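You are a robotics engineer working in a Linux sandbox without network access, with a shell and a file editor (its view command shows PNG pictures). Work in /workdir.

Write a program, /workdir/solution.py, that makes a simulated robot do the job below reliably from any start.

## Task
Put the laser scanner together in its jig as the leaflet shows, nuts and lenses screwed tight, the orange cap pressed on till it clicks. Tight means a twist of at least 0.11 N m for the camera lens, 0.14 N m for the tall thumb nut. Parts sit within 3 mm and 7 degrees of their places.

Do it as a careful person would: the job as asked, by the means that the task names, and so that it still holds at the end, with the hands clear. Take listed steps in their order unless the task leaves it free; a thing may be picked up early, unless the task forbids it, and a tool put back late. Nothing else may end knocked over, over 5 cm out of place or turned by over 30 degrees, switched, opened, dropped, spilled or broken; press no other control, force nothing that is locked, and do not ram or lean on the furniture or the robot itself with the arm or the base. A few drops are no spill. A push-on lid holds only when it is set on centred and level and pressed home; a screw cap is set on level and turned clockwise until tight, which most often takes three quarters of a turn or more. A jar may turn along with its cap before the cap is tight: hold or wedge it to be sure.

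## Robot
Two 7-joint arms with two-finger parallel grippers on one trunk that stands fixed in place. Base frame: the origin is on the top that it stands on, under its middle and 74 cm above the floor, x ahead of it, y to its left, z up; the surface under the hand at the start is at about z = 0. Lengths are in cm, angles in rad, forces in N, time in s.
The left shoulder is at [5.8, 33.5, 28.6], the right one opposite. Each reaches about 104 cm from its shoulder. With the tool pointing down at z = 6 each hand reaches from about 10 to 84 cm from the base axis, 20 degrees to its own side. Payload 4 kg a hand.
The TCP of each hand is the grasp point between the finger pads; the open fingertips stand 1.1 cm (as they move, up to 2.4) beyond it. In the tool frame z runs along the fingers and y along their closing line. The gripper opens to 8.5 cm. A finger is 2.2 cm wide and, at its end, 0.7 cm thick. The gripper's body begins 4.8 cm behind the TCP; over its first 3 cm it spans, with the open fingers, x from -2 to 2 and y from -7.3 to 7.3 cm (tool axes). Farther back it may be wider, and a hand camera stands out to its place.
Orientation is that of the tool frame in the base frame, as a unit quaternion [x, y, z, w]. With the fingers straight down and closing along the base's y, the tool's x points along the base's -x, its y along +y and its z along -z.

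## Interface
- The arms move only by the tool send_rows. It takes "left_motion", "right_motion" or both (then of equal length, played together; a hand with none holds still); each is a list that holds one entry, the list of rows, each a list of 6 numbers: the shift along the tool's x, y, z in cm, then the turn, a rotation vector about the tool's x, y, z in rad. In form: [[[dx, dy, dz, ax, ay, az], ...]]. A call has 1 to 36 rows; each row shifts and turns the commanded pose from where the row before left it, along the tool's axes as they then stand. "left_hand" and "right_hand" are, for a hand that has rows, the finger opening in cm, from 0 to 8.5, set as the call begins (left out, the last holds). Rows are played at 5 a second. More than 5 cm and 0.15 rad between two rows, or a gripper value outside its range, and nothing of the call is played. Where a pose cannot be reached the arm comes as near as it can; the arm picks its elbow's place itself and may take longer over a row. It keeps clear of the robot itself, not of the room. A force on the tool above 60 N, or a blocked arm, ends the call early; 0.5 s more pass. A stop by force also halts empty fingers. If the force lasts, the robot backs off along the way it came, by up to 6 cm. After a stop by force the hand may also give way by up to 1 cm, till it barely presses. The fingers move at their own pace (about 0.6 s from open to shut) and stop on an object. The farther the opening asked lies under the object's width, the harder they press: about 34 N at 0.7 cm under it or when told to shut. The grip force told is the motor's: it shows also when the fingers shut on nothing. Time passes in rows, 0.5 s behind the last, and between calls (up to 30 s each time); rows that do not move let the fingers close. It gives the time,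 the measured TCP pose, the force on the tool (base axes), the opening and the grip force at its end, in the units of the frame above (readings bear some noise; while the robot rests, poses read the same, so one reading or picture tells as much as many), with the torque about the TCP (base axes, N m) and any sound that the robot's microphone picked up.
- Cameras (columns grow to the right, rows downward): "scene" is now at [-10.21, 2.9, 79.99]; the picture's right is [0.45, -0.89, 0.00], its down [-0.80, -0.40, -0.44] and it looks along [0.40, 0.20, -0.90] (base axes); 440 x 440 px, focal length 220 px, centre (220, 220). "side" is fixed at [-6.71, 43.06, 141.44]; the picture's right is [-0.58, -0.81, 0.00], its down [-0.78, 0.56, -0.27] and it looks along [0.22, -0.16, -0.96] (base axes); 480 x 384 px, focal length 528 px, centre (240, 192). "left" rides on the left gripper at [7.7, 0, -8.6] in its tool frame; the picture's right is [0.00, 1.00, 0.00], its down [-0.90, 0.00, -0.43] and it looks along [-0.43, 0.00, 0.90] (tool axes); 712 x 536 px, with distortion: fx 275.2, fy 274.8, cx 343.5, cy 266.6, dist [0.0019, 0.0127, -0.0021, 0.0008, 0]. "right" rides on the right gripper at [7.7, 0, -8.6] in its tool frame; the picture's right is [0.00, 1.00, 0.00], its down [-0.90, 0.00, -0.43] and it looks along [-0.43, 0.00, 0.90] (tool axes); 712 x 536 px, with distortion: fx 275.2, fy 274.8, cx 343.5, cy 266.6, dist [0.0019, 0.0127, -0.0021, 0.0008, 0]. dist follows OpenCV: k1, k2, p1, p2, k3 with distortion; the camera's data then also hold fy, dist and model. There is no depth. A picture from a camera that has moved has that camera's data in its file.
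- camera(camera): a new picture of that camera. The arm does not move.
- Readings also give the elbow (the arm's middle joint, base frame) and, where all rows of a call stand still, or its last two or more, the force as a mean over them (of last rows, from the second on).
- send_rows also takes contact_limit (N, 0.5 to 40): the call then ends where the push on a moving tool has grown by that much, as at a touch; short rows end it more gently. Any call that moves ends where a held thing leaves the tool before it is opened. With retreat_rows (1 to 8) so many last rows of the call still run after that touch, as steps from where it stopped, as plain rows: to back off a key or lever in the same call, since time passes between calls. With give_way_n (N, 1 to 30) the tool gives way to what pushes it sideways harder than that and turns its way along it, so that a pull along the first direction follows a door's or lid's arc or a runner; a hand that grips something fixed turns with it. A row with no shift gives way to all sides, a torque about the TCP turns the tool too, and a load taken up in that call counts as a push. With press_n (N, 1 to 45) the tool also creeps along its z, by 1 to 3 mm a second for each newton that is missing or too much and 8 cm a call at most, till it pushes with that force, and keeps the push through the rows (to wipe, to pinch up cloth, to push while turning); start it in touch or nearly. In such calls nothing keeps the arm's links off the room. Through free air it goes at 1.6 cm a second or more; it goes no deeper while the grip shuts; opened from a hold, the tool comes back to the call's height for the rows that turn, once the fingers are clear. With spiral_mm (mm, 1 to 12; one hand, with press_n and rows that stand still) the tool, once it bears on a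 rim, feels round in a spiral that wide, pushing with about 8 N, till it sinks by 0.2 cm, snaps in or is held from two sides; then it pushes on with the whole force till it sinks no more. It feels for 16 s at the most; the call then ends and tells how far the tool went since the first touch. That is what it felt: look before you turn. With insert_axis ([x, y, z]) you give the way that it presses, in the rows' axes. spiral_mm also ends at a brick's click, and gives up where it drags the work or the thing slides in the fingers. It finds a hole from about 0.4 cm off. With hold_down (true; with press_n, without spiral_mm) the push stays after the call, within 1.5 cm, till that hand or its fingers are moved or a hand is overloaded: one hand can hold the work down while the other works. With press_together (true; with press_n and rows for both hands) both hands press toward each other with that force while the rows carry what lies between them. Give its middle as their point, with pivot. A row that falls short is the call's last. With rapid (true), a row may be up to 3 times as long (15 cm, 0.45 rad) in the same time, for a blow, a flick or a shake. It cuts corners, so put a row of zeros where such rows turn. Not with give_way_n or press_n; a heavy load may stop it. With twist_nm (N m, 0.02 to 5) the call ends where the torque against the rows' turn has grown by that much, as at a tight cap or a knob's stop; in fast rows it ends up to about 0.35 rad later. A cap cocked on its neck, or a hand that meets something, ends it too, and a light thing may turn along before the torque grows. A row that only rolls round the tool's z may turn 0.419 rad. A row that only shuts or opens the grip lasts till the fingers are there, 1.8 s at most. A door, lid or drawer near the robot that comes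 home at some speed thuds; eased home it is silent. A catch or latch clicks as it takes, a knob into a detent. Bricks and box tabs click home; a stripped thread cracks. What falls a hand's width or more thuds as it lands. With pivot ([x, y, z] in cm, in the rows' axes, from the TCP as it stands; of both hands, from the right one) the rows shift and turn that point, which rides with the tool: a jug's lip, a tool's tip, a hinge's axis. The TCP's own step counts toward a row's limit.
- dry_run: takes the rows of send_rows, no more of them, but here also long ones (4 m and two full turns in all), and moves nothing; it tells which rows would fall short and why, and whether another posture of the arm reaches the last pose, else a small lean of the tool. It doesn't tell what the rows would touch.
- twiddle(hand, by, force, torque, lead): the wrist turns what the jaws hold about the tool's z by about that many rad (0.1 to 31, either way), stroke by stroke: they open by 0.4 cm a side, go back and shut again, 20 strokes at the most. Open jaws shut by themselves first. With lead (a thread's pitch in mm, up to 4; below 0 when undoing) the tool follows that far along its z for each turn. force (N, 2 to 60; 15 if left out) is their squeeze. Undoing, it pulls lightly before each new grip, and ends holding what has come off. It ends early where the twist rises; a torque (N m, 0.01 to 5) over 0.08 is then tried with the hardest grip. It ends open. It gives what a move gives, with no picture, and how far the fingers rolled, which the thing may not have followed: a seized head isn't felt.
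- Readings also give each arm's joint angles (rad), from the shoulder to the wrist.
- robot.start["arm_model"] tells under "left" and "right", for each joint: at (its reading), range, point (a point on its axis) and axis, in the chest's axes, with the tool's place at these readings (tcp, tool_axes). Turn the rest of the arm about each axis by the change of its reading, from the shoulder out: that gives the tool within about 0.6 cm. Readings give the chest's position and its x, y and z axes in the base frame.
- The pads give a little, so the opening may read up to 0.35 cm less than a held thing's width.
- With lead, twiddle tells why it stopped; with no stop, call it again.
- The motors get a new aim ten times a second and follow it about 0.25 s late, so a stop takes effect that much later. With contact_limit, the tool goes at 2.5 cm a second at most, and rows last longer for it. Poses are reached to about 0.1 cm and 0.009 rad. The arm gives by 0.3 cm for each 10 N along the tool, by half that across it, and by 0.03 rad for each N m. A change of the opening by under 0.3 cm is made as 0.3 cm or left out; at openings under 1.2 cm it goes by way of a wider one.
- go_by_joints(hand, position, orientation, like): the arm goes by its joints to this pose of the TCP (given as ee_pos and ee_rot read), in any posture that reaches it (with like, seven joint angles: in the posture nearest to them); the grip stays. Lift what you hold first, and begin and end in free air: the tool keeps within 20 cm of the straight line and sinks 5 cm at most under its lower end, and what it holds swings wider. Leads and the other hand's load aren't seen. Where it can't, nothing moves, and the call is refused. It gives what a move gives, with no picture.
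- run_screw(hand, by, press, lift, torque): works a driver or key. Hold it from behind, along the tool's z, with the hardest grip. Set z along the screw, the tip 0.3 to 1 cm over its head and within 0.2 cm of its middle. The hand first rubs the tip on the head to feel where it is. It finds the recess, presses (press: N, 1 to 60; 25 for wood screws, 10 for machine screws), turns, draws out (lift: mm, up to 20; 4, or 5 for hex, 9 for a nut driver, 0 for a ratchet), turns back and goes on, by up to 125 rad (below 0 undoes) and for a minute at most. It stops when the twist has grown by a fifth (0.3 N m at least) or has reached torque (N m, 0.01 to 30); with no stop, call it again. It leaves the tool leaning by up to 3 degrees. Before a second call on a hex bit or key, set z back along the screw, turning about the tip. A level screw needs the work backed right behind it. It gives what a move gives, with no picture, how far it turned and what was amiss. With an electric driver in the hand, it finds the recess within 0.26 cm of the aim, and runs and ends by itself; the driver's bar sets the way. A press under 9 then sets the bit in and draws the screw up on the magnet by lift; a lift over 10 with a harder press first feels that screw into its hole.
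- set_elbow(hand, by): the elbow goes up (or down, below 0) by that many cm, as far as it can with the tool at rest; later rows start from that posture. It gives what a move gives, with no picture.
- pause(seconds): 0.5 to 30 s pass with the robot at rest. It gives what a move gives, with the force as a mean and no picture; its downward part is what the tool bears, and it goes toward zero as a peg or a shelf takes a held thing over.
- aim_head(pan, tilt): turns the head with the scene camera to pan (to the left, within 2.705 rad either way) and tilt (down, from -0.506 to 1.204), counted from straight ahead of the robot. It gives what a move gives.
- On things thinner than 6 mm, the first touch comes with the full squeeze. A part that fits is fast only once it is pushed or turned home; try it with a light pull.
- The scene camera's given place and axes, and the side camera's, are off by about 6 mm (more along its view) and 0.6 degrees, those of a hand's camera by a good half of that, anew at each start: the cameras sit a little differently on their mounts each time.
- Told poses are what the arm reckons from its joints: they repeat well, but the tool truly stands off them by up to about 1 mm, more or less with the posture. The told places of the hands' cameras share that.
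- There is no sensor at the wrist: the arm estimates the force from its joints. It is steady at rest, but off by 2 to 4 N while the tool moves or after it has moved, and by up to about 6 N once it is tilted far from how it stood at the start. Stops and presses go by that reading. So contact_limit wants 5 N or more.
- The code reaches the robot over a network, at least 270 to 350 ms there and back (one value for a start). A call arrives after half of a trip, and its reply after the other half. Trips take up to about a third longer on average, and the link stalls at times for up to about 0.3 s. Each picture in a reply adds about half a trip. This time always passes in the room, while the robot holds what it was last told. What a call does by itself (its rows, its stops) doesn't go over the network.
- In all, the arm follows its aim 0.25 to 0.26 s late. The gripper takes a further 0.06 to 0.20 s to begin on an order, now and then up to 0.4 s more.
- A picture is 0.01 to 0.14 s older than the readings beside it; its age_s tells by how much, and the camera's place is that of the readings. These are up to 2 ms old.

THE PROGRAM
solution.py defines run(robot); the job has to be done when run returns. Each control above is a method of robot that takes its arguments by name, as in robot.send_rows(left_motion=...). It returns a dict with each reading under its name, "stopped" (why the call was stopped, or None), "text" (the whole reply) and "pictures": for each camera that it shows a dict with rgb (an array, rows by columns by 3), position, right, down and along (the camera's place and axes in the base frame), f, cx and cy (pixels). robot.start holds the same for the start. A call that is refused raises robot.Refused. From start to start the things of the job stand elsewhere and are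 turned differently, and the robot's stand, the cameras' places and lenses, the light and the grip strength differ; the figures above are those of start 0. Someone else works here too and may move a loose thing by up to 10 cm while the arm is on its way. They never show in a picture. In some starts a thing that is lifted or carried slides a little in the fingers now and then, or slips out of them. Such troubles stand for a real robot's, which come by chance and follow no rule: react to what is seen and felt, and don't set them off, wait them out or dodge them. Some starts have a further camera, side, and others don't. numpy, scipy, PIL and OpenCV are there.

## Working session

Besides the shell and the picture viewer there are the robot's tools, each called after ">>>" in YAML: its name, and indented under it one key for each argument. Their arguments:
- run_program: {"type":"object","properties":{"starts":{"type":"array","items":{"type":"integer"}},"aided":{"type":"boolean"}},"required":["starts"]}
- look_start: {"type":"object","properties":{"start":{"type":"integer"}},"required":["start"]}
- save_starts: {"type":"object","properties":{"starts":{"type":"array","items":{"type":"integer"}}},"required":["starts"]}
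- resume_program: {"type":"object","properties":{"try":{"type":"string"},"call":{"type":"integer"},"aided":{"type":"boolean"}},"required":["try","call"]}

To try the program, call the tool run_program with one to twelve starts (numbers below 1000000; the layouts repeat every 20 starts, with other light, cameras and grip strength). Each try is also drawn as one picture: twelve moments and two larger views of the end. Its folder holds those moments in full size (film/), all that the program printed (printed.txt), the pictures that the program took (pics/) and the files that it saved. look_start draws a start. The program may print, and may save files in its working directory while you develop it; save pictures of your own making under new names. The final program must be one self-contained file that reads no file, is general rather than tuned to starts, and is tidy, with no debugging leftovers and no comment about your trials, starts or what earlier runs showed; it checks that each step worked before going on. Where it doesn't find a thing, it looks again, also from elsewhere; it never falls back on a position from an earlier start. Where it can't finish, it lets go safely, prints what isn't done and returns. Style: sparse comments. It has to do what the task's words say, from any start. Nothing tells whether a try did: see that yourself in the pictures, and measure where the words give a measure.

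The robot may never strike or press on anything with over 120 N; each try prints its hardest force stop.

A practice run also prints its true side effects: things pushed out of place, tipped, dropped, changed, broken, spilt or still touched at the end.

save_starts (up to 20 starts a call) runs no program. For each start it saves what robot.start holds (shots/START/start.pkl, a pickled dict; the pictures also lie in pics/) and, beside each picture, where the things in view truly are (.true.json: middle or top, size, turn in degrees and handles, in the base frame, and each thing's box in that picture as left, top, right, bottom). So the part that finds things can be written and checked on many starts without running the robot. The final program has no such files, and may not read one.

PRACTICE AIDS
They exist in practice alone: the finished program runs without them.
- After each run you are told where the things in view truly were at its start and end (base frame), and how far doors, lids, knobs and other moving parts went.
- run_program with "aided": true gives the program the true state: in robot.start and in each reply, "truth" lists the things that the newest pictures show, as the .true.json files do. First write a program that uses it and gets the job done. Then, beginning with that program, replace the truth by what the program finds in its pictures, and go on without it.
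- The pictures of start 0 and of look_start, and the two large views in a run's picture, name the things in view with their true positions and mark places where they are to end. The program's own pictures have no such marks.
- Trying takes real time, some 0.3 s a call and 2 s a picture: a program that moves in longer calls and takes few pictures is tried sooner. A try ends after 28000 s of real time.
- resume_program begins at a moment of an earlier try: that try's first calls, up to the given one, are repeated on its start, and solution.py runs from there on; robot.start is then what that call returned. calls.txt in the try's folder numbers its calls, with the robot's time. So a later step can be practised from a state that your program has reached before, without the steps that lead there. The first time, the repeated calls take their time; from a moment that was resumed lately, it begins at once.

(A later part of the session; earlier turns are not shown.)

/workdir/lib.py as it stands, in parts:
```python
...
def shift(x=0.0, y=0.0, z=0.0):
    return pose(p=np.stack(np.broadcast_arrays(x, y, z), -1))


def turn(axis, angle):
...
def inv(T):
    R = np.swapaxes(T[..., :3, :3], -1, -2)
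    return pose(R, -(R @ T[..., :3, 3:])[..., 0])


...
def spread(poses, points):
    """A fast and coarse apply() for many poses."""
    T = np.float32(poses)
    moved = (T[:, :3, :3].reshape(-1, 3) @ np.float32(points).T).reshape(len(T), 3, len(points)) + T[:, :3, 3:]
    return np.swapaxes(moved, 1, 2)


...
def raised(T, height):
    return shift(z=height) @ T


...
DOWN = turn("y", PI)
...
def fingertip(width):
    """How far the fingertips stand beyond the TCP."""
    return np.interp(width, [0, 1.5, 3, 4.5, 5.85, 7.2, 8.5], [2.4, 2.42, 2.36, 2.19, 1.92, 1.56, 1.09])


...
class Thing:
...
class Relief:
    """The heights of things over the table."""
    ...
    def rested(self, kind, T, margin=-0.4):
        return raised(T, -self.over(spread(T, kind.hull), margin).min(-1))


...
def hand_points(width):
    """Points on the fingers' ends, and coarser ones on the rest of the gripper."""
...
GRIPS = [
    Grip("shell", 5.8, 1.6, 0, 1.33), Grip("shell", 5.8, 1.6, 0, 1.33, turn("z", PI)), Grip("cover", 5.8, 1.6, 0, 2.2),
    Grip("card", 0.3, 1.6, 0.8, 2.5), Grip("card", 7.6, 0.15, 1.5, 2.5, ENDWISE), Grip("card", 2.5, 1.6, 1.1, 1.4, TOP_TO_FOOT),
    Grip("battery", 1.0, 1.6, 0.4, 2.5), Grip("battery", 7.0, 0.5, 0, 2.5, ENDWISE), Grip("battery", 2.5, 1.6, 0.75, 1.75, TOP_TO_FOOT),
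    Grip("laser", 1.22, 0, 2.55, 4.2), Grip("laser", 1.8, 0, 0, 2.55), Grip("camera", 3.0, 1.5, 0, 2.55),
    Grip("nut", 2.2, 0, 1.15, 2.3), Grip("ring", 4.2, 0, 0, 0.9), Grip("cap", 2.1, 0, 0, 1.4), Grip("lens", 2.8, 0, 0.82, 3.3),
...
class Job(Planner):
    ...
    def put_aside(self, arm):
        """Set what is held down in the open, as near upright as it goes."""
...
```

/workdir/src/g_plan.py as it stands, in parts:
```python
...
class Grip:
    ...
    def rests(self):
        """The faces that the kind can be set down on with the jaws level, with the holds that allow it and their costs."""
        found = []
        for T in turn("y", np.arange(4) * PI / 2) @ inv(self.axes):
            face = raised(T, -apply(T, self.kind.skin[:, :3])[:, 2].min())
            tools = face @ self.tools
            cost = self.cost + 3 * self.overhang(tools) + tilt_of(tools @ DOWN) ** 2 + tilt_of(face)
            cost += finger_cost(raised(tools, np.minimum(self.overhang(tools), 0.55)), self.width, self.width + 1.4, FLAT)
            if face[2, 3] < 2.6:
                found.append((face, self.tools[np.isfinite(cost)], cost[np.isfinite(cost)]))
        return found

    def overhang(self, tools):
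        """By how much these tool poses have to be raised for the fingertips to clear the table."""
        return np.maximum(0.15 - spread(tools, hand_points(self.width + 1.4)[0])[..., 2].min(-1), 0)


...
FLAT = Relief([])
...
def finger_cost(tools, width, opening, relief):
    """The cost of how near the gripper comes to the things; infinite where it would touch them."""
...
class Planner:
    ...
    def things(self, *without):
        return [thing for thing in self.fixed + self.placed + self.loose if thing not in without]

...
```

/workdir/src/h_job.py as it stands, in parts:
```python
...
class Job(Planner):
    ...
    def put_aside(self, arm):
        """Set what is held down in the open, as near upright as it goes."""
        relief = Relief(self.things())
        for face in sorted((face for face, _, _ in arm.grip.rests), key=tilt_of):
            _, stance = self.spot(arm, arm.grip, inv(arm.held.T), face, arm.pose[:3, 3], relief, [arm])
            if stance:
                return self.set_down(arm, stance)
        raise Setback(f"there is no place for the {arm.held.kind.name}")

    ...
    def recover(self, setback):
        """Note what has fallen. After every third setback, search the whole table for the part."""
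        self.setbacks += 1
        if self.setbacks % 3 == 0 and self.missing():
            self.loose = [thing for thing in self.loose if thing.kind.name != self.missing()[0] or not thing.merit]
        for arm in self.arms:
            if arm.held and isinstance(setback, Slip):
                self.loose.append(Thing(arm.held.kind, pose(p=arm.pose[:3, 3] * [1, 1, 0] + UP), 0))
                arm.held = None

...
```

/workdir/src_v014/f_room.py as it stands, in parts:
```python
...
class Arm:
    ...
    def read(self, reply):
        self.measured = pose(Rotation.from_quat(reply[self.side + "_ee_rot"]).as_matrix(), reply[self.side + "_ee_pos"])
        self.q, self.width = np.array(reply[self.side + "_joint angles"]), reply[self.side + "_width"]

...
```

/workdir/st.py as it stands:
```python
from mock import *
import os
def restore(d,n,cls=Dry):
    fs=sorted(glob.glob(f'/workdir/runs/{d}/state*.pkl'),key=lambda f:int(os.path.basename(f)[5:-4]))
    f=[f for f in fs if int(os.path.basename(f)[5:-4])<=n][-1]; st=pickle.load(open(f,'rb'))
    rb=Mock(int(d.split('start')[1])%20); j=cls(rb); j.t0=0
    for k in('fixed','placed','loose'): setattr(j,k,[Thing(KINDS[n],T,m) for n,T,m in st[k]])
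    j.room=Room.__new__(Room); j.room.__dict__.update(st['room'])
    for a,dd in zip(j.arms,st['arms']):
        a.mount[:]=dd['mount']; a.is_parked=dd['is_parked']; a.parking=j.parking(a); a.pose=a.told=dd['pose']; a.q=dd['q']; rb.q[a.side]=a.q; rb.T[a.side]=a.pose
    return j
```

```bash
cd /workdir; ls runs/019_start1007 runs/019_start1007/pics | head -30; ls runs/019_start1007/pics | wc -l; cat runs/019_start1007/printed.txt; tail -60 runs/019_start1007/calls.txt | cut -c1-260
```

```text
runs/019_start1007:
calls.txt
film
film.png
pics
printed.txt
solution.py

runs/019_start1007/pics:
000_left.json
000_left.png
000_right.json
000_right.png
000_scene.json
000_scene.png
000_side.json
000_side.png
002_scene.json
002_scene.png
004_scene.json
004_scene.png
011_left.json
011_left.png
014_left.json
014_left.png
016_left.json
016_left.png
019_left.json
019_left.png
021_left.json
200
Not done: ring, cap, lens, lens; there is no place for the ring.
342 1067.2 s go_by_joints
343 1067.5 s camera
344 1070.2 s go_by_joints
345 1070.5 s camera
346 1072.8 s go_by_joints
347 1073.1 s camera
348 1075.3 s send_rows
349 1080.4 s go_by_joints
350 1080.7 s camera
351 1082.5 s send_rows
352 1085.1 s send_rows
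353 1086.7 s send_rows
354 1088.4 s send_rows
355 1089.7 s send_rows
356 1093.2 s go_by_joints
357 1094.7 s send_rows
358 1096.2 s send_rows
359 1096.5 s camera
360 1098.4 s send_rows
361 1101.7 s send_rows
362 1104.0 s send_rows
363 1105.8 s send_rows
364 1107.5 s send_rows
365 1108.5 s send_rows
366 1110.3 s send_rows
367 1111.9 s go_by_joints
368 1112.2 s camera
369 1114.6 s go_by_joints
370 1114.9 s camera
371 1117.2 s go_by_joints
372 1117.5 s camera
373 1123.0 s go_by_joints
374 1125.8 s go_by_joints
375 1128.3 s go_by_joints
376 1131.0 s go_by_joints
377 1133.9 s go_by_joints
378 1136.6 s go_by_joints
379 1140.2 s go_by_joints
380 1140.5 s camera
381 1142.7 s go_by_joints
382 1143.0 s camera
383 1145.4 s go_by_joints
384 1145.8 s camera
385 1148.3 s send_rows
386 1150.6 s go_by_joints
387 1150.9 s camera
388 1152.8 s send_rows
389 1155.3 s send_rows
390 1157.4 s send_rows
391 1159.1 s send_rows
392 1160.4 s send_rows
393 1163.6 s go_by_joints
394 1165.0 s send_rows
395 1166.5 s send_rows
396 1166.8 s camera
397 1175.3 s send_rows
398 1176.9 s send_rows
399 1178.7 s send_rows
400 1182.1 s go_by_joints
401 1185.5 s go_by_joints
```

View /workdir/runs/019_start1007/film.png

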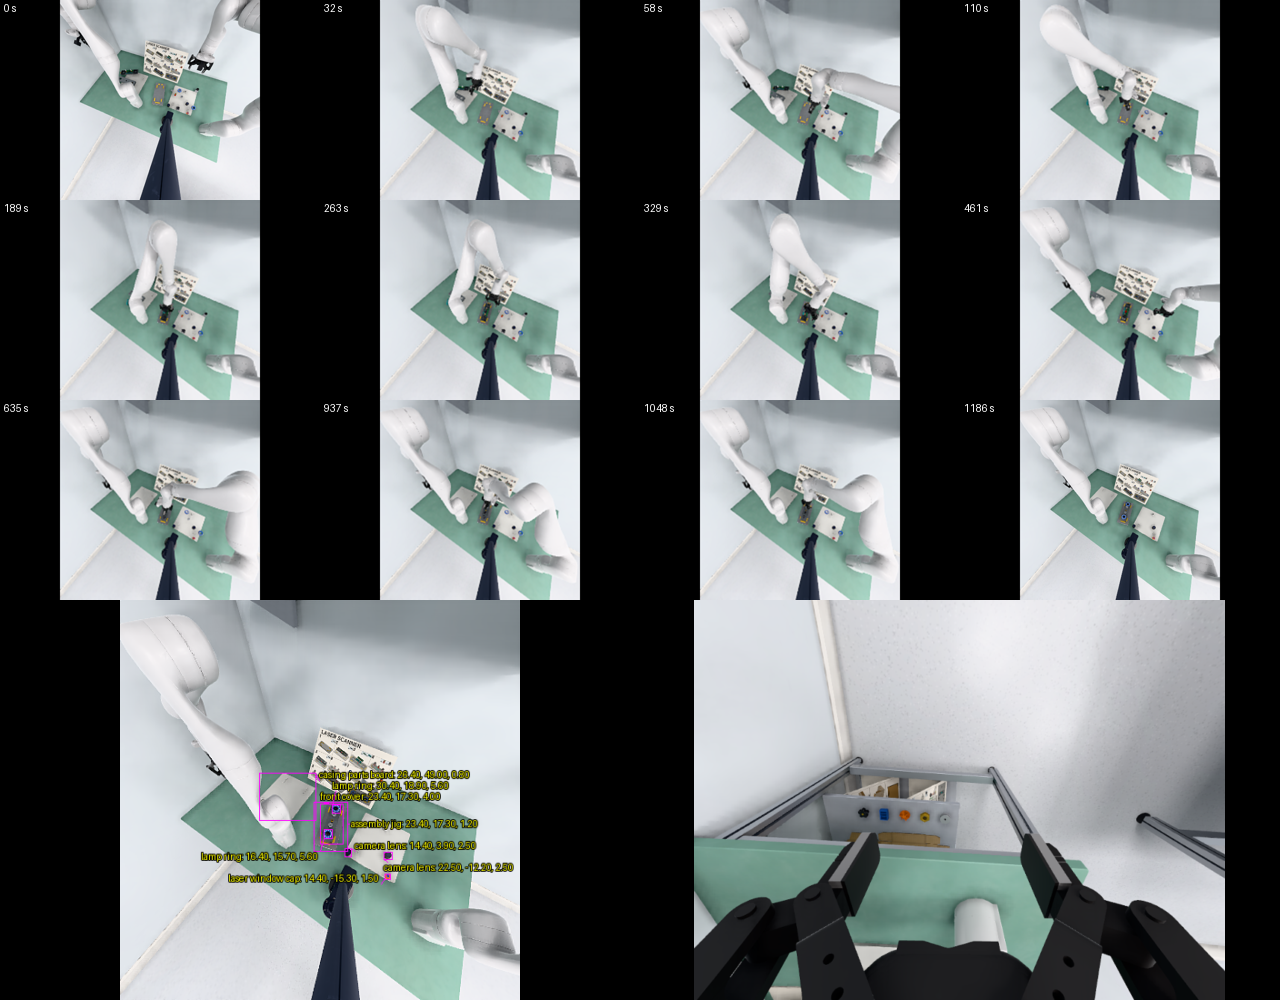

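```bash
cd /workdir && ls runs/019_start1007/pics | tail -12; python - <<'E'
from PIL import Image
import glob
fs=sorted(glob.glob('runs/019_start1007/pics/*_right.png'))
ims=[Image.open(f) for f in (fs[-1],fs[-2],[f for f in fs if '359' in f][0])]
S=Image.new('RGB',(712*2,536*2))
for i,im in enumerate(ims): S.paste(im,(712*(i%2),536*(i//2)))
S.save('v/a.png')
E
```

```text
422_right.json
422_right.png
430_left.json
430_left.png
432_left.json
432_left.png
434_left.json
434_left.png
437_left.json
437_left.png
447_left.json
447_left.pngTraceback (most recent call last):
  File "<stdin>", line 4, in <module>
IndexError: list index out of range
```

View /workdir/v/a.png

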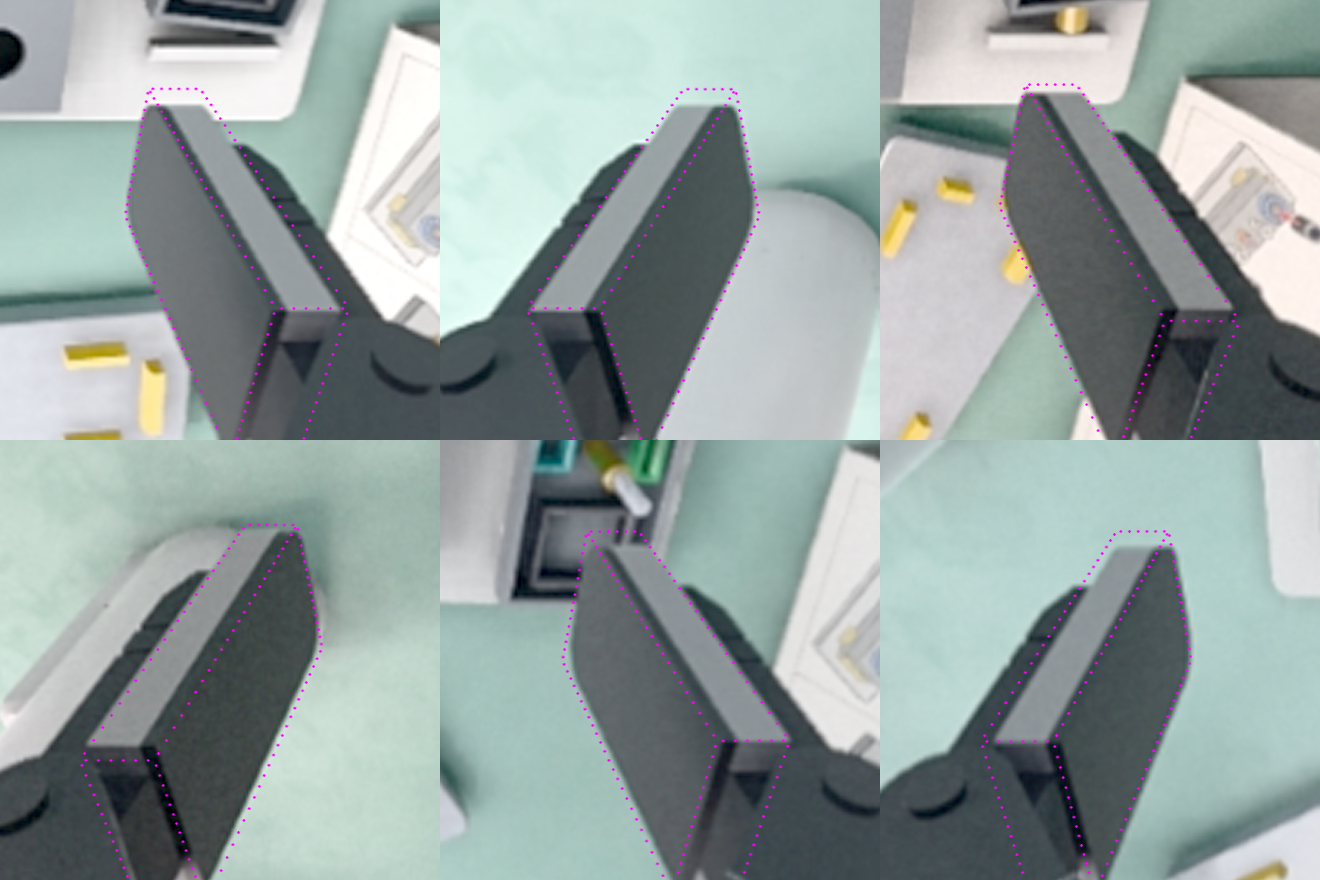

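```bash
cd /workdir && python - <<'E'
from PIL import Image
import glob
fs=sorted(glob.glob('runs/019_start1007/pics/*.png')); print(fs[-12:])
ims=[Image.open(f) for f in (fs[-1],fs[-2],fs[-3],fs[-9])]
S=Image.new('RGB',(712*2,536*2))
for i,im in enumerate(ims): S.paste(im,(712*(i%2),536*(i//2)))
S.save('v/a.png')
E
cat runs/019_start1007/pics/447_left.json
```

```text
['runs/019_start1007/pics/394_right.png', 'runs/019_start1007/pics/396_right.png', 'runs/019_start1007/pics/399_right.png', 'runs/019_start1007/pics/408_right.png', 'runs/019_start1007/pics/418_right.png', 'runs/019_start1007/pics/420_right.png', 'runs/019_start1007/pics/422_right.png', 'runs/019_start1007/pics/430_left.png', 'runs/019_start1007/pics/432_left.png', 'runs/019_start1007/pics/434_left.png', 'runs/019_start1007/pics/437_left.png', 'runs/019_start1007/pics/447_left.png']
{"position": [37.75, 16.82, 18.46], "right": [-0.2883, -0.9575, -0.0044], "down": [-0.8644, 0.2583, 0.4313], "along": [-0.4119, 0.1281, -0.9022], "f": 275.2, "cx": 343.5, "cy": 266.6, "fy": 274.8, "dist": [0.0019, 0.0127, -0.0021, 0.0008, 0], "model": "radial", "age_s": 0.027}
```

View /workdir/v/a.png

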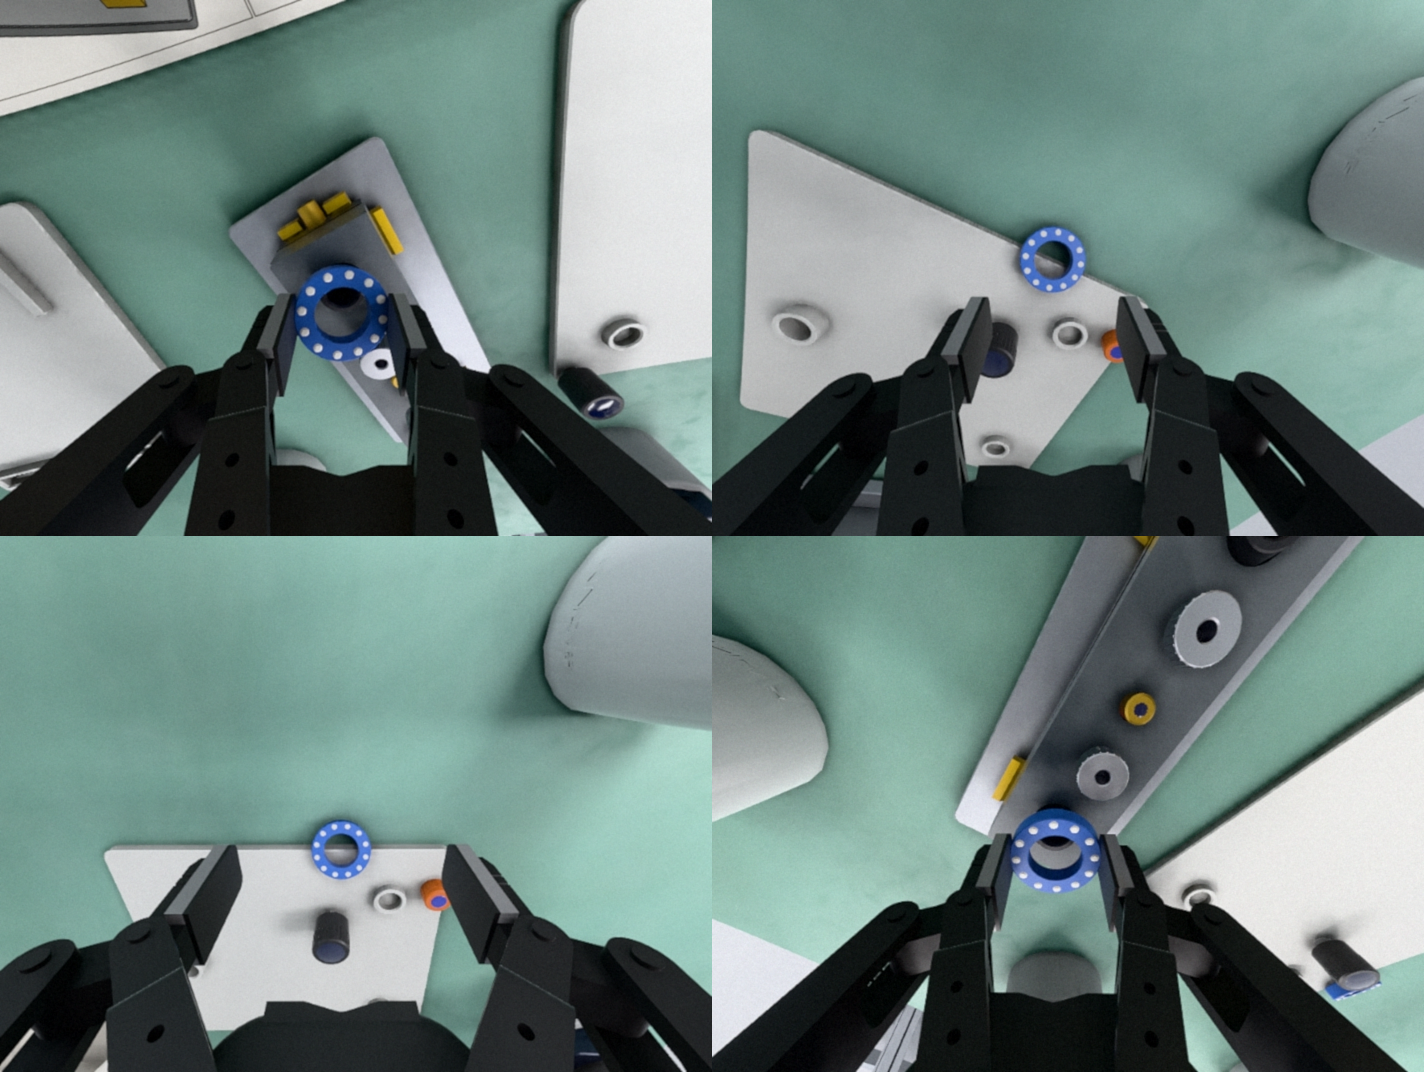

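```bash
cd /workdir && cat > t57.py <<'E'
from st import *
import collections
j=restore('018_start207',450); arm=j.arms[0]
print([t.kind.name for t in j.placed],[t.kind.name for t in j.loose])
class Done(Exception): pass
def sd(a,st): raise Done()
j.set_down=sd
rng=np.random.default_rng(0)
for grip in GRIPS:
    res=collections.Counter(); bad=[]
    for k in range(24):
        i=rng.integers(len(grip.tools)); 
        if k%2==0:
            ok=np.flatnonzero(np.abs(grip.lean)<0.55); i=rng.choice(ok) if len(ok) else i
        taken=inv(grip.tools[i]); tips=shift(z=fingertip(grip.width)-0.5)
        sunk,pitch=rng.choice([0,0.35,0.7,-0.15]),rng.choice([-0.45,-0.25,0,0.25,0.45])
        T=shift(z=sunk)@tips@turn('y',pitch)@inv(tips)@taken
        arm.held,arm.grip=Thing(grip.kind,T),grip
        try: j.put_aside(arm)
        except Done: res['ok']+=1
        except Setback: res['bad']+=1; bad.append((round(float(np.degrees(grip.lean[i]))),float(sunk),float(pitch)))
    print(grip.kind.name,grip.width,len(grip.rests),dict(res),bad[:6])
E
python t57.py
```

```text
['shell', 'card', 'battery', 'laser', 'camera', 'camera', 'cover', 'nut'] ['ring', 'cap', 'ring', 'lens', 'lens', 'nut']
shell 5.8 2 {'ok': 11, 'bad': 13} [(-22, -0.15, 0.25), (15, 0.7, 0.0), (7, -0.15, -0.25), (15, 0.0, -0.25), (38, 0.7, -0.45), (15, -0.15, -0.45)]
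shell 5.8 2 {'ok': 12, 'bad': 12} [(-15, 0.0, 0.25), (15, 0.0, -0.45), (-15, 0.0, 0.25), (-30, 0.0, 0.25), (0, -0.15, 0.25), (7, 0.35, 0.45)]
cover 5.8 2 {'ok': 13, 'bad': 11} [(30, -0.15, -0.45), (-38, -0.15, -0.45), (-38, 0.7, 0.45), (-30, 0.35, -0.25), (30, -0.15, -0.45), (45, -0.15, -0.25)]
card 0.3 2 {'ok': 22, 'bad': 2} [(-30, 0.35, 0.45), (-90, 0.7, 0.45)]
card 7.6 4 {'ok': 19, 'bad': 5} [(-120, 0.35, 0.45), (128, -0.15, -0.25), (98, 0.7, 0.25), (82, -0.15, 0.0), (150, 0.7, 0.45)]
card 2.5 2 {'bad': 23, 'ok': 1} [(-22, 0.7, -0.25), (150, 0.0, 0.25), (-15, 0.0, -0.25), (-45, -0.15, 0.45), (0, 0.7, 0.45), (-135, -0.15, 0.45)]
battery 1.0 2 {'ok': 20, 'bad': 4} [(-142, 0.35, -0.45), (-30, -0.15, 0.45), (-53, 0.7, 0.0), (68, -0.15, -0.25)]
battery 7.0 4 {'ok': 19, 'bad': 5} [(7, 0.35, -0.45), (105, 0.0, -0.25), (30, -0.15, -0.45), (30, -0.15, -0.45), (7, 0.0, 0.45)]
battery 2.5 2 {'bad': 20, 'ok': 4} [(22, 0.0, 0.0), (60, 0.0, 0.25), (-7, 0.0, -0.45), (75, 0.35, 0.25), (7, 0.7, 0.25), (-75, 0.0, 0.25)]
laser 1.22 4 {'ok': 24} []
laser 1.8 4 {'ok': 20, 'bad': 4} [(-22, 0.7, 0.0), (15, -0.15, 0.0), (7, 0.0, 0.45), (7, -0.15, 0.45)]
camera 3.0 4 {'ok': 21, 'bad': 3} [(-60, 0.0, 0.0), (22, -0.15, -0.25), (-22, -0.15, 0.0)]
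nut 2.2 4 {'ok': 22, 'bad': 2} [(-7, -0.15, 0.25), (172, -0.15, 0.25)]
ring 4.2 4 {'bad': 16, 'ok': 8} [(-15, 0.0, 0.25), (22, 0.7, 0.45), (30, 0.35, 0.0), (-15, 0.0, 0.25), (7, 0.35, -0.25), (-30, 0.35, 0.0)]
cap 2.1 4 {'bad': 17, 'ok': 7} [(-30, 0.7, -0.25), (98, -0.15, 0.45), (7, -0.15, -0.45), (0, 0.35, 0.25), (-90, 0.35, -0.45), (0, 0.35, 0.25)]
lens 2.8 4 {'ok': 22, 'bad': 2} [(-90, 0.0, 0.25), (-180, 0.0, 0.25)]
laser 4.2 4 {'bad': 9, 'ok': 15} [(30, -0.15, -0.45), (0, 0.0, 0.0), (-105, 0.35, 0.0), (22, -0.15, -0.25), (0, 0.35, 0.0), (22, -0.15, 0.25)]
camera 4.2 4 {'ok': 22, 'bad': 2} [(-142, 0.0, -0.45), (22, -0.15, 0.25)]
nut 2.3 4 {'ok': 17, 'bad': 7} [(7, -0.15, -0.25), (-120, 0.35, 0.25), (-60, 0.0, 0.0), (-15, -0.15, -0.25), (-135, -0.15, 0.25), (-75, 0.35, 0.45)]
cap 1.4 4 {'ok': 24} []
lens 3.3 4 {'ok': 22, 'bad': 2} [(7, -0.15, 0.0), (-172, -0.15, 0.25)]
```

```bash
cd /workdir && python - <<'E'
p='src/g_plan.py'; s=open(p).read()
s=s.replace('''        return np.maximum(0.15 - spread(tools, hand_points(self.width + 1.4)[0])[..., 2].min(-1), 0)
''','''        tips = np.r_[hand_points(self.width)[0], hand_points(self.width + 1.4)[0]]
        return np.maximum(0.15 - spread(tools, tips)[..., 2].min(-1), 0)
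''')
open(p,'w').write(s)
p='src/h_job.py'; s=open(p).read()
s=s.replace('''        """Set what is held down in the open, as near upright as it goes."""
        relief = Relief(self.things())
        for face in sorted((face for face, _, _ in arm.grip.rests), key=tilt_of):
''','''        """Set what is held down in the open, as near upright as it goes, or else as it hangs."""
        relief, faces = Relief(self.things()), sorted((face for face, _, _ in arm.grip.rests), key=tilt_of)
        for face in *faces, *FLAT.rested(arm.held.kind, (DOWN @ arm.held.T)[None]):
''')
open(p,'w').write(s)
E
python build.py; python t57.py; cp o1.txt o1_old.txt; cp o2.txt o2_old.txt; bash par.sh mock.py >/dev/null 2>&1; grep -c "end t" o1.txt o2.txt; for f in o1 o2; do diff <(grep -E "layout|tilt" ${f}_old.txt | cut -c1-120) <(grep -E "layout|tilt" $f.txt | cut -c1-120) | head -40; done
```

```text
['shell', 'card', 'battery', 'laser', 'camera', 'camera', 'cover', 'nut'] ['ring', 'cap', 'ring', 'lens', 'lens', 'nut']
shell 5.8 2 {'ok': 24} []
shell 5.8 2 {'ok': 24} []
cover 5.8 2 {'ok': 24} []
card 0.3 2 {'ok': 24} []
card 7.6 4 {'ok': 24} []
card 2.5 2 {'ok': 24} []
battery 1.0 2 {'ok': 24} []
battery 7.0 4 {'ok': 24} []
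battery 2.5 2 {'ok': 24} []
laser 1.22 4 {'ok': 24} []
laser 1.8 4 {'ok': 24} []
camera 3.0 4 {'ok': 24} []
nut 2.2 4 {'ok': 24} []
ring 4.2 4 {'ok': 24} []
cap 2.1 4 {'ok': 24} []
lens 2.8 4 {'ok': 24} []
laser 4.2 4 {'ok': 24} []
camera 4.2 4 {'ok': 24} []
nut 2.3 4 {'ok': 24} []
cap 1.4 4 {'ok': 24} []
lens 3.3 4 {'ok': 24} []
o1.txt:10
o2.txt:10
8c8
<   battery  tilt 90 at [16.13 49.05  0.5 ] left w7.0 play 1.4 cost 10.1 lean 45 -> table [27.05 70.12  2.21] lean 45 tilt
---
>   battery  tilt 90 at [16.13 49.05  0.5 ] left w7.0 play 1.4 cost 9.0 lean 30 -> table [30.2  72.26  1.91] lean 60 tilt 
14,17c14,17
<   cap      tilt 86 at [45.92 -9.71  0.94] left w2.1 play 1.4 cost 3.9 lean 4 -> table [ 24.46 -30.18   2.83] lean 0 tilt
<   cap      tilt 90 at [ 23.94 -29.97   1.05] right w2.1 play 1.4 cost 4.5 lean 30 -> table [18.97 19.53  2.34] lean 60 t
<   lens     tilt 180 at [ 28.05 -23.18   1.66] right w2.8 play 1.4 cost 4.5 lean 38 -> table [ 25.1  -28.18   2.63] lean 
<   lens     tilt 90 at [ 24.2 -27.4   1.4] left w2.8 play 1.4 cost 3.2 lean 30 -> table [ 29.57 -25.34   2.94] lean 60 ti
---
>   cap      tilt 86 at [45.92 -9.71  0.94] left w2.1 play 1.4 cost 4.0 lean 4 -> table [ 35.73 -25.31   2.83] lean 0 tilt
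>   cap      tilt 90 at [ 35.17 -25.31   1.05] right w2.1 play 1.4 cost 4.5 lean 30 -> table [19.1  22.62  2.34] lean 60 t
>   lens     tilt 180 at [ 28.05 -23.18   1.66] right w2.8 play 1.4 cost 4.5 lean 37 -> table [ 26.73 -27.57   2.63] lean 
>   lens     tilt 90 at [ 26.22 -26.5    1.4 ] right w2.8 play 1.4 cost 2.9 lean 38 -> table [ 26.51 -24.59   3.21] lean 5
19c19
<   lens     tilt 90 at [ 45.46 -23.41   1.19] right w2.8 play 1.4 cost 3.1 lean 38 -> table [ 24.94 -26.81   3.37] lean 5
---
>   lens     tilt 90 at [ 45.46 -23.41   1.19] right w2.8 play 1.4 cost 3.1 lean 45 -> table [22.52 26.37  3.58] lean 45 t
21,24c21,23
<   battery  tilt 91 at [20.21 44.99  0.23] left w7.0 play 1.4 cost 6.1 lean 29 -> table [39.57 60.32  2.44] lean 30 tilt 
<   battery  tilt 90 at [39.22 60.63  0.5 ] left w7.0 play 1.4 cost 7.4 lean 38 -> table [41.94 58.3   2.19] lean 52 tilt 
<   nut      tilt 85 at [ 27.34 -40.87   1.08] left w2.2 play 1.4 cost 3.8 lean 55 -> table [39.52 15.5   3.  ] lean 30 ti
<   lens     tilt 90 at [ 18.91 -10.99   1.28] left w2.8 play 1.4 cost 4.5 lean 30 -> table [ 43.65 -50.13   3.  ] lean 60
---
>   battery  tilt 91 at [20.21 44.99  0.23] left w7.0 play 1.4 cost 9.5 lean 29 -> table [46.91 59.28  1.91] lean 60 tilt 
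>   nut      tilt 85 at [ 27.34 -40.87   1.08] left w2.2 play 1.4 cost 3.8 lean 55 -> table [37.42 14.21  3.  ] lean 30 ti
>   lens     tilt 90 at [ 18.91 -10.99   1.28] left w2.8 play 1.4 cost 4.5 lean 30 -> table [41.19 14.82  3.  ] lean 60 ti
28,30c27,29
<   camera   tilt 87 at [53.12 -0.26  1.26] right w3.0 play 1.4 cost 4.1 lean 18 -> table [41.05 17.71  3.32] lean 15 tilt
<   camera   tilt 90 at [41.78 18.79  1.5 ] left w3.0 play 1.4 cost 3.0 lean 30 -> table [36.8  78.67  2.61] lean 60 tilt 
<   lens     tilt 86 at [ 29.96 -18.69   1.27] right w2.8 play 1.4 cost 3.1 lean 41 -> table [ 30.65 -23.57   3.49] lean 4
---
>   camera   tilt 87 at [53.12 -0.26  1.26] left w3.0 play 1.4 cost 4.1 lean 18 -> table [ 21.92 -23.04   3.32] lean 15 ti
>   camera   tilt 90 at [ 22.76 -24.05   1.5 ] right w3.0 play 1.4 cost 2.6 lean 45 -> table [ 39.59 -19.01   3.06] lean 4
>   lens     tilt 86 at [ 29.96 -18.69   1.27] right w2.8 play 1.4 cost 3.1 lean 41 -> table [ 33.11 -22.63   3.49] lean 4
32,36c31,34
<   nut      tilt 179 at [ 41.73 -18.29   0.94] left w2.2 play 0.8 cost 5.7 lean 1 -> table [ 25.16 -25.68   2.76] lean 0 
<   nut      tilt 180 at [ 25.16 -25.68   1.16] left w2.2 play 1.4 cost 7.4 lean 30 -> table [ 23.53 -26.11   2.25] lean 6
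<   nut      tilt 90 at [ 24.3  -27.47   1.08] right w2.2 play 1.4 cost 3.4 lean 37 -> table [ 46.34 -23.27   2.68] lean 5
<   lens     tilt 180 at [ 28.79 -18.83   1.66] right w2.8 play 1.4 cost 4.5 lean 38 -> table [ 31.18 -21.46   2.63] lean 
2c2
<   battery  tilt 90 at [16.13 34.89  0.5 ] left w7.0 play 1.4 cost 8.2 lean 30 -> table [37.13 -5.78  2.21] lean 60 tilt 
---
>   battery  tilt 90 at [16.13 34.89  0.5 ] left w7.0 play 1.4 cost 8.5 lean 30 -> table [37.13 -5.78  2.21] lean 60 tilt 
6c6
<   lens     tilt 89 at [ 47.61 -27.22   1.2 ] right w2.8 play 1.4 cost 3.7 lean 9 -> table [32.7  -5.12  3.01] lean 8 til
---
>   lens     tilt 89 at [ 47.61 -27.22   1.2 ] right w2.8 play 1.4 cost 3.8 lean 9 -> table [32.7  -5.12  3.01] lean 8 til
9,12c9,12
<   battery  tilt 0 at [18.4  40.7   2.03] right w7.0 play 1.4 cost 5.7 lean 15 -> seat t242 cpu2
<   laser    tilt 89 at [ 24.58 -12.73   0.67] right w1.8 play 1.4 cost 4.1 lean 29 -> table [26.59 -9.17  2.5 ] lean 60 t
<   cap      tilt 180 at [ 28.42 -41.9    0.71] right w2.1 play 1.4 cost 6.1 lean 30 -> table [ 40.9  -56.82   2.27] lean 
<   cap      tilt 90 at [ 41.51 -54.8    1.05] right w2.1 play 1.4 cost 4.6 lean 30 -> table [ 38.9  -57.24   2.34] lean 6
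---
>   battery  tilt 0 at [18.4  40.7   2.03] right w7.0 play 1.4 cost 5.7 lean 15 -> seat t205 cpu2
>   laser    tilt 89 at [ 24.58 -12.73   0.67] right w1.8 play 1.4 cost 4.1 lean 29 -> table [28.89 -9.57  2.5 ] lean 60 t
>   cap      tilt 180 at [ 28.42 -41.9    0.71] right w2.1 play 1.4 cost 6.5 lean 38 -> table [ 40.94 -56.72   2.48] lean 
>   cap      tilt 90 at [ 41.51 -54.8    1.05] right w2.1 play 1.4 cost 4.5 lean 30 -> table [ 42.72 -53.8    2.34] lean 6
15,19c15,19
<   battery  tilt 90 at [17.22 64.18  0.5 ] left w7.0 play 1.4 cost 4.4 lean 38 -> table [24.18 74.09  2.19] lean 52 tilt 
<   laser    tilt 90 at [21.15 12.14  0.9 ] right w1.8 play 1.4 cost 3.9 lean 30 -> table [ 25.45 -21.42   2.68] lean 60 t
<   nut      tilt 86 at [41.22 14.45  0.89] left w2.2 play 1.4 cost 3.8 lean 4 -> table [36.28 16.87  2.88] lean 0 tilt 90
<   nut      tilt 90 at [36.06 16.34  1.08] left w2.2 play 1.4 cost 3.5 lean 30 -> table [ 24.14 -24.5    2.45] lean 60 ti
<   lens     tilt 90 at [ 13.88 -10.99   1.25] left w2.8 play 1.4 cost 5.8 lean 33 -> table [37.91 15.17  3.26] lean 60 ti
---
>   battery  tilt 90 at [17.22 64.18  0.5 ] left w7.0 play 1.4 cost 4.5 lean 38 -> table [27.42 75.81  2.19] lean 52 tilt 
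>   laser    tilt 90 at [21.15 12.14  0.9 ] right w1.8 play 1.4 cost 3.8 lean 30 -> table [ 30.4  -24.21   2.68] lean 60 t
>   nut      tilt 86 at [41.22 14.45  0.89] left w2.2 play 1.4 cost 3.8 lean 4 -> table [37.63 17.53  2.88] lean 0 tilt 90
>   nut      tilt 90 at [37.77 18.09  1.08] left w2.2 play 1.4 cost 3.4 lean 37 -> table [ 35.6  -19.74   2.68] lean 52 ti
>   lens     tilt 90 at [ 13.88 -10.99   1.25] left w2.8 play 1.4 cost 5.7 lean 33 -> table [38.02 15.71  3.26] lean 60 ti
22c22
<   nut      tilt 180 at [  8.44 -12.24   1.16] left w2.2 play 1.4 cost 7.3 lean 30 -> table [24.98 16.26  2.25] lean 60 t
---
>   nut      tilt 180 at [  8.44 -12.24   1.16] left w2.2 play 1.4 cost 7.1 lean 45 -> table [24.89 16.19  2.62] lean 45 t
25,29c25,28
<   nut      tilt 176 at [47.19 -4.2   1.02] right w2.2 play 0.8 cost 6.2 lean 4 -> table [39.72 -0.7   2.77] lean 8 tilt 
<   nut      tilt 180 at [39.72 -0.71  1.16] left w2.2 play 1.4 cost 7.3 lean 30 -> table [38.36  1.5   2.25] lean 60 tilt
<   nut      tilt 90 at [39.45  2.61  1.08] left w2.2 play 1.4 cost 6.5 lean 30 -> table [41.95  0.19  2.25] lean 60 tilt 
<   lens     tilt 90 at [ 51.06 -27.53   1.4 ] left w2.8 play 1.4 cost 3.3 lean 15 -> table [40.57 -0.59  2.97] lean 15 ti
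<   lens     tilt 90 at [40.58 -0.59  1.4 ] left w2.8 play 1.4 cost 3.6 lean 30 -> table [40.52 -1.45  2.94] lean 60 tilt 
```

```bash
cd /workdir && python - <<'E'
p='src/g_plan.py'; s=open(p).read()
s=s.replace('''            cost += finger_cost(raised(tools, np.minimum(self.overhang(tools), 0.55)), self.width, self.width + 1.4, FLAT)
''','''            drop = np.minimum(self.overhang(tools), 0.55 if self.width < 2.5 else 0)
            cost += finger_cost(raised(tools, drop), self.width, self.width + 1.4, FLAT)
''')
open(p,'w').write(s)
E
python build.py; python t57.py | grep -c "{'ok': 24}"; bash par.sh mock.py >/dev/null 2>&1; grep -c "end t" o1.txt o2.txt; for f in o1 o2; do diff <(grep -E "layout|tilt" ${f}_old.txt | awk '{ $4="";print}' | sed -E 's/\[[^]]*\]//g; s/cost [0-9.]+//; s/t[0-9]+ cpu[0-9]+//; s/left|right//') <(grep -E "layout|tilt" $f.txt | awk '{ $4="";print}'| sed -E 's/\[[^]]*\]//g; s/cost [0-9.]+//; s/t[0-9]+ cpu[0-9]+//; s/left|right//') | head -60; done
```

```text
21
o1.txt:10
o2.txt:10
16c16
< lens tilt 180    w2.8 play 1.4  lean 38 -> table  lean 52 tilt 90 
---
> lens tilt 180    w2.8 play 1.4  lean 37 -> table  lean 52 tilt 90 
29c29
< camera tilt 90    w3.0 play 1.4  lean 30 -> table  lean 60 tilt 0 
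---
> camera tilt 90    w3.0 play 1.4  lean 45 -> table  lean 45 tilt 0 
32,34c32,33
< nut tilt 179    w2.2 play 0.8  lean 1 -> table  lean 0 tilt 180 
< nut tilt 180    w2.2 play 1.4  lean 30 -> table  lean 60 tilt 90 
< nut tilt 90    w2.2 play 1.4  lean 37 -> table  lean 52 tilt 0 
---
> nut tilt 179    w2.2 play 1.4  lean 52 -> table  lean 38 tilt 90 
> nut tilt 90    w2.2 play 1.4  lean 38 -> table  lean 52 tilt 0 
17c17
< nut tilt 86    w2.2 play 1.4  lean 4 -> table  lean 0 tilt 90 
---
> nut tilt 86    w2.2 play 1.4  lean 11 -> table  lean 8 tilt 90 
22c22
< nut tilt 180    w2.2 play 1.4  lean 30 -> table  lean 60 tilt 90 
---
> nut tilt 180    w2.2 play 1.4  lean 45 -> table  lean 45 tilt 90 
25,27c25,26
< nut tilt 176    w2.2 play 0.8  lean 4 -> table  lean 8 tilt 180 
< nut tilt 180    w2.2 play 1.4  lean 30 -> table  lean 60 tilt 90 
< nut tilt 90    w2.2 play 1.4  lean 30 -> table  lean 60 tilt 0 
---
> nut tilt 176    w2.2 play 1.4  lean 48 -> table  lean 45 tilt 90 
> nut tilt 90    w2.2 play 1.4  lean 37 -> table  lean 52 tilt 0 
32c31
< laser tilt 90    w1.8 play 1.4  lean 38 -> table  lean 52 tilt 0 
---
> laser tilt 90    w1.8 play 1.4  lean 37 -> table  lean 52 tilt 0 
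37c36
< cap tilt 87    w2.1 play 1.4  lean 18 -> table  lean 15 tilt 90 
---
> cap tilt 87    w2.1 play 1.4  lean 3 -> table  lean 0 tilt 90 
40,41c39,40
< lens tilt 89    w2.8 play 1.4  lean 9 -> table  lean 8 tilt 90 
< lens tilt 90    w2.8 play 1.4  lean 30 -> table  lean 60 tilt 0 
---
> lens tilt 89    w2.8 play 1.4  lean 16 -> table  lean 15 tilt 90 
> lens tilt 90    w2.8 play 1.4  lean 40 -> table  lean 52 tilt 0 
```

```bash
cd /workdir && python - <<'E'
p='src/h_job.py'; s=open(p).read()
s=s.replace('''        self.setbacks += 1
        if self.setbacks % 3''','''        print(f"Setback: {setback}.")
        self.setbacks += 1
        if self.setbacks % 3''')
open(p,'w').write(s)
E
python build.py dev_hook.py
```

```text
(no output)
```

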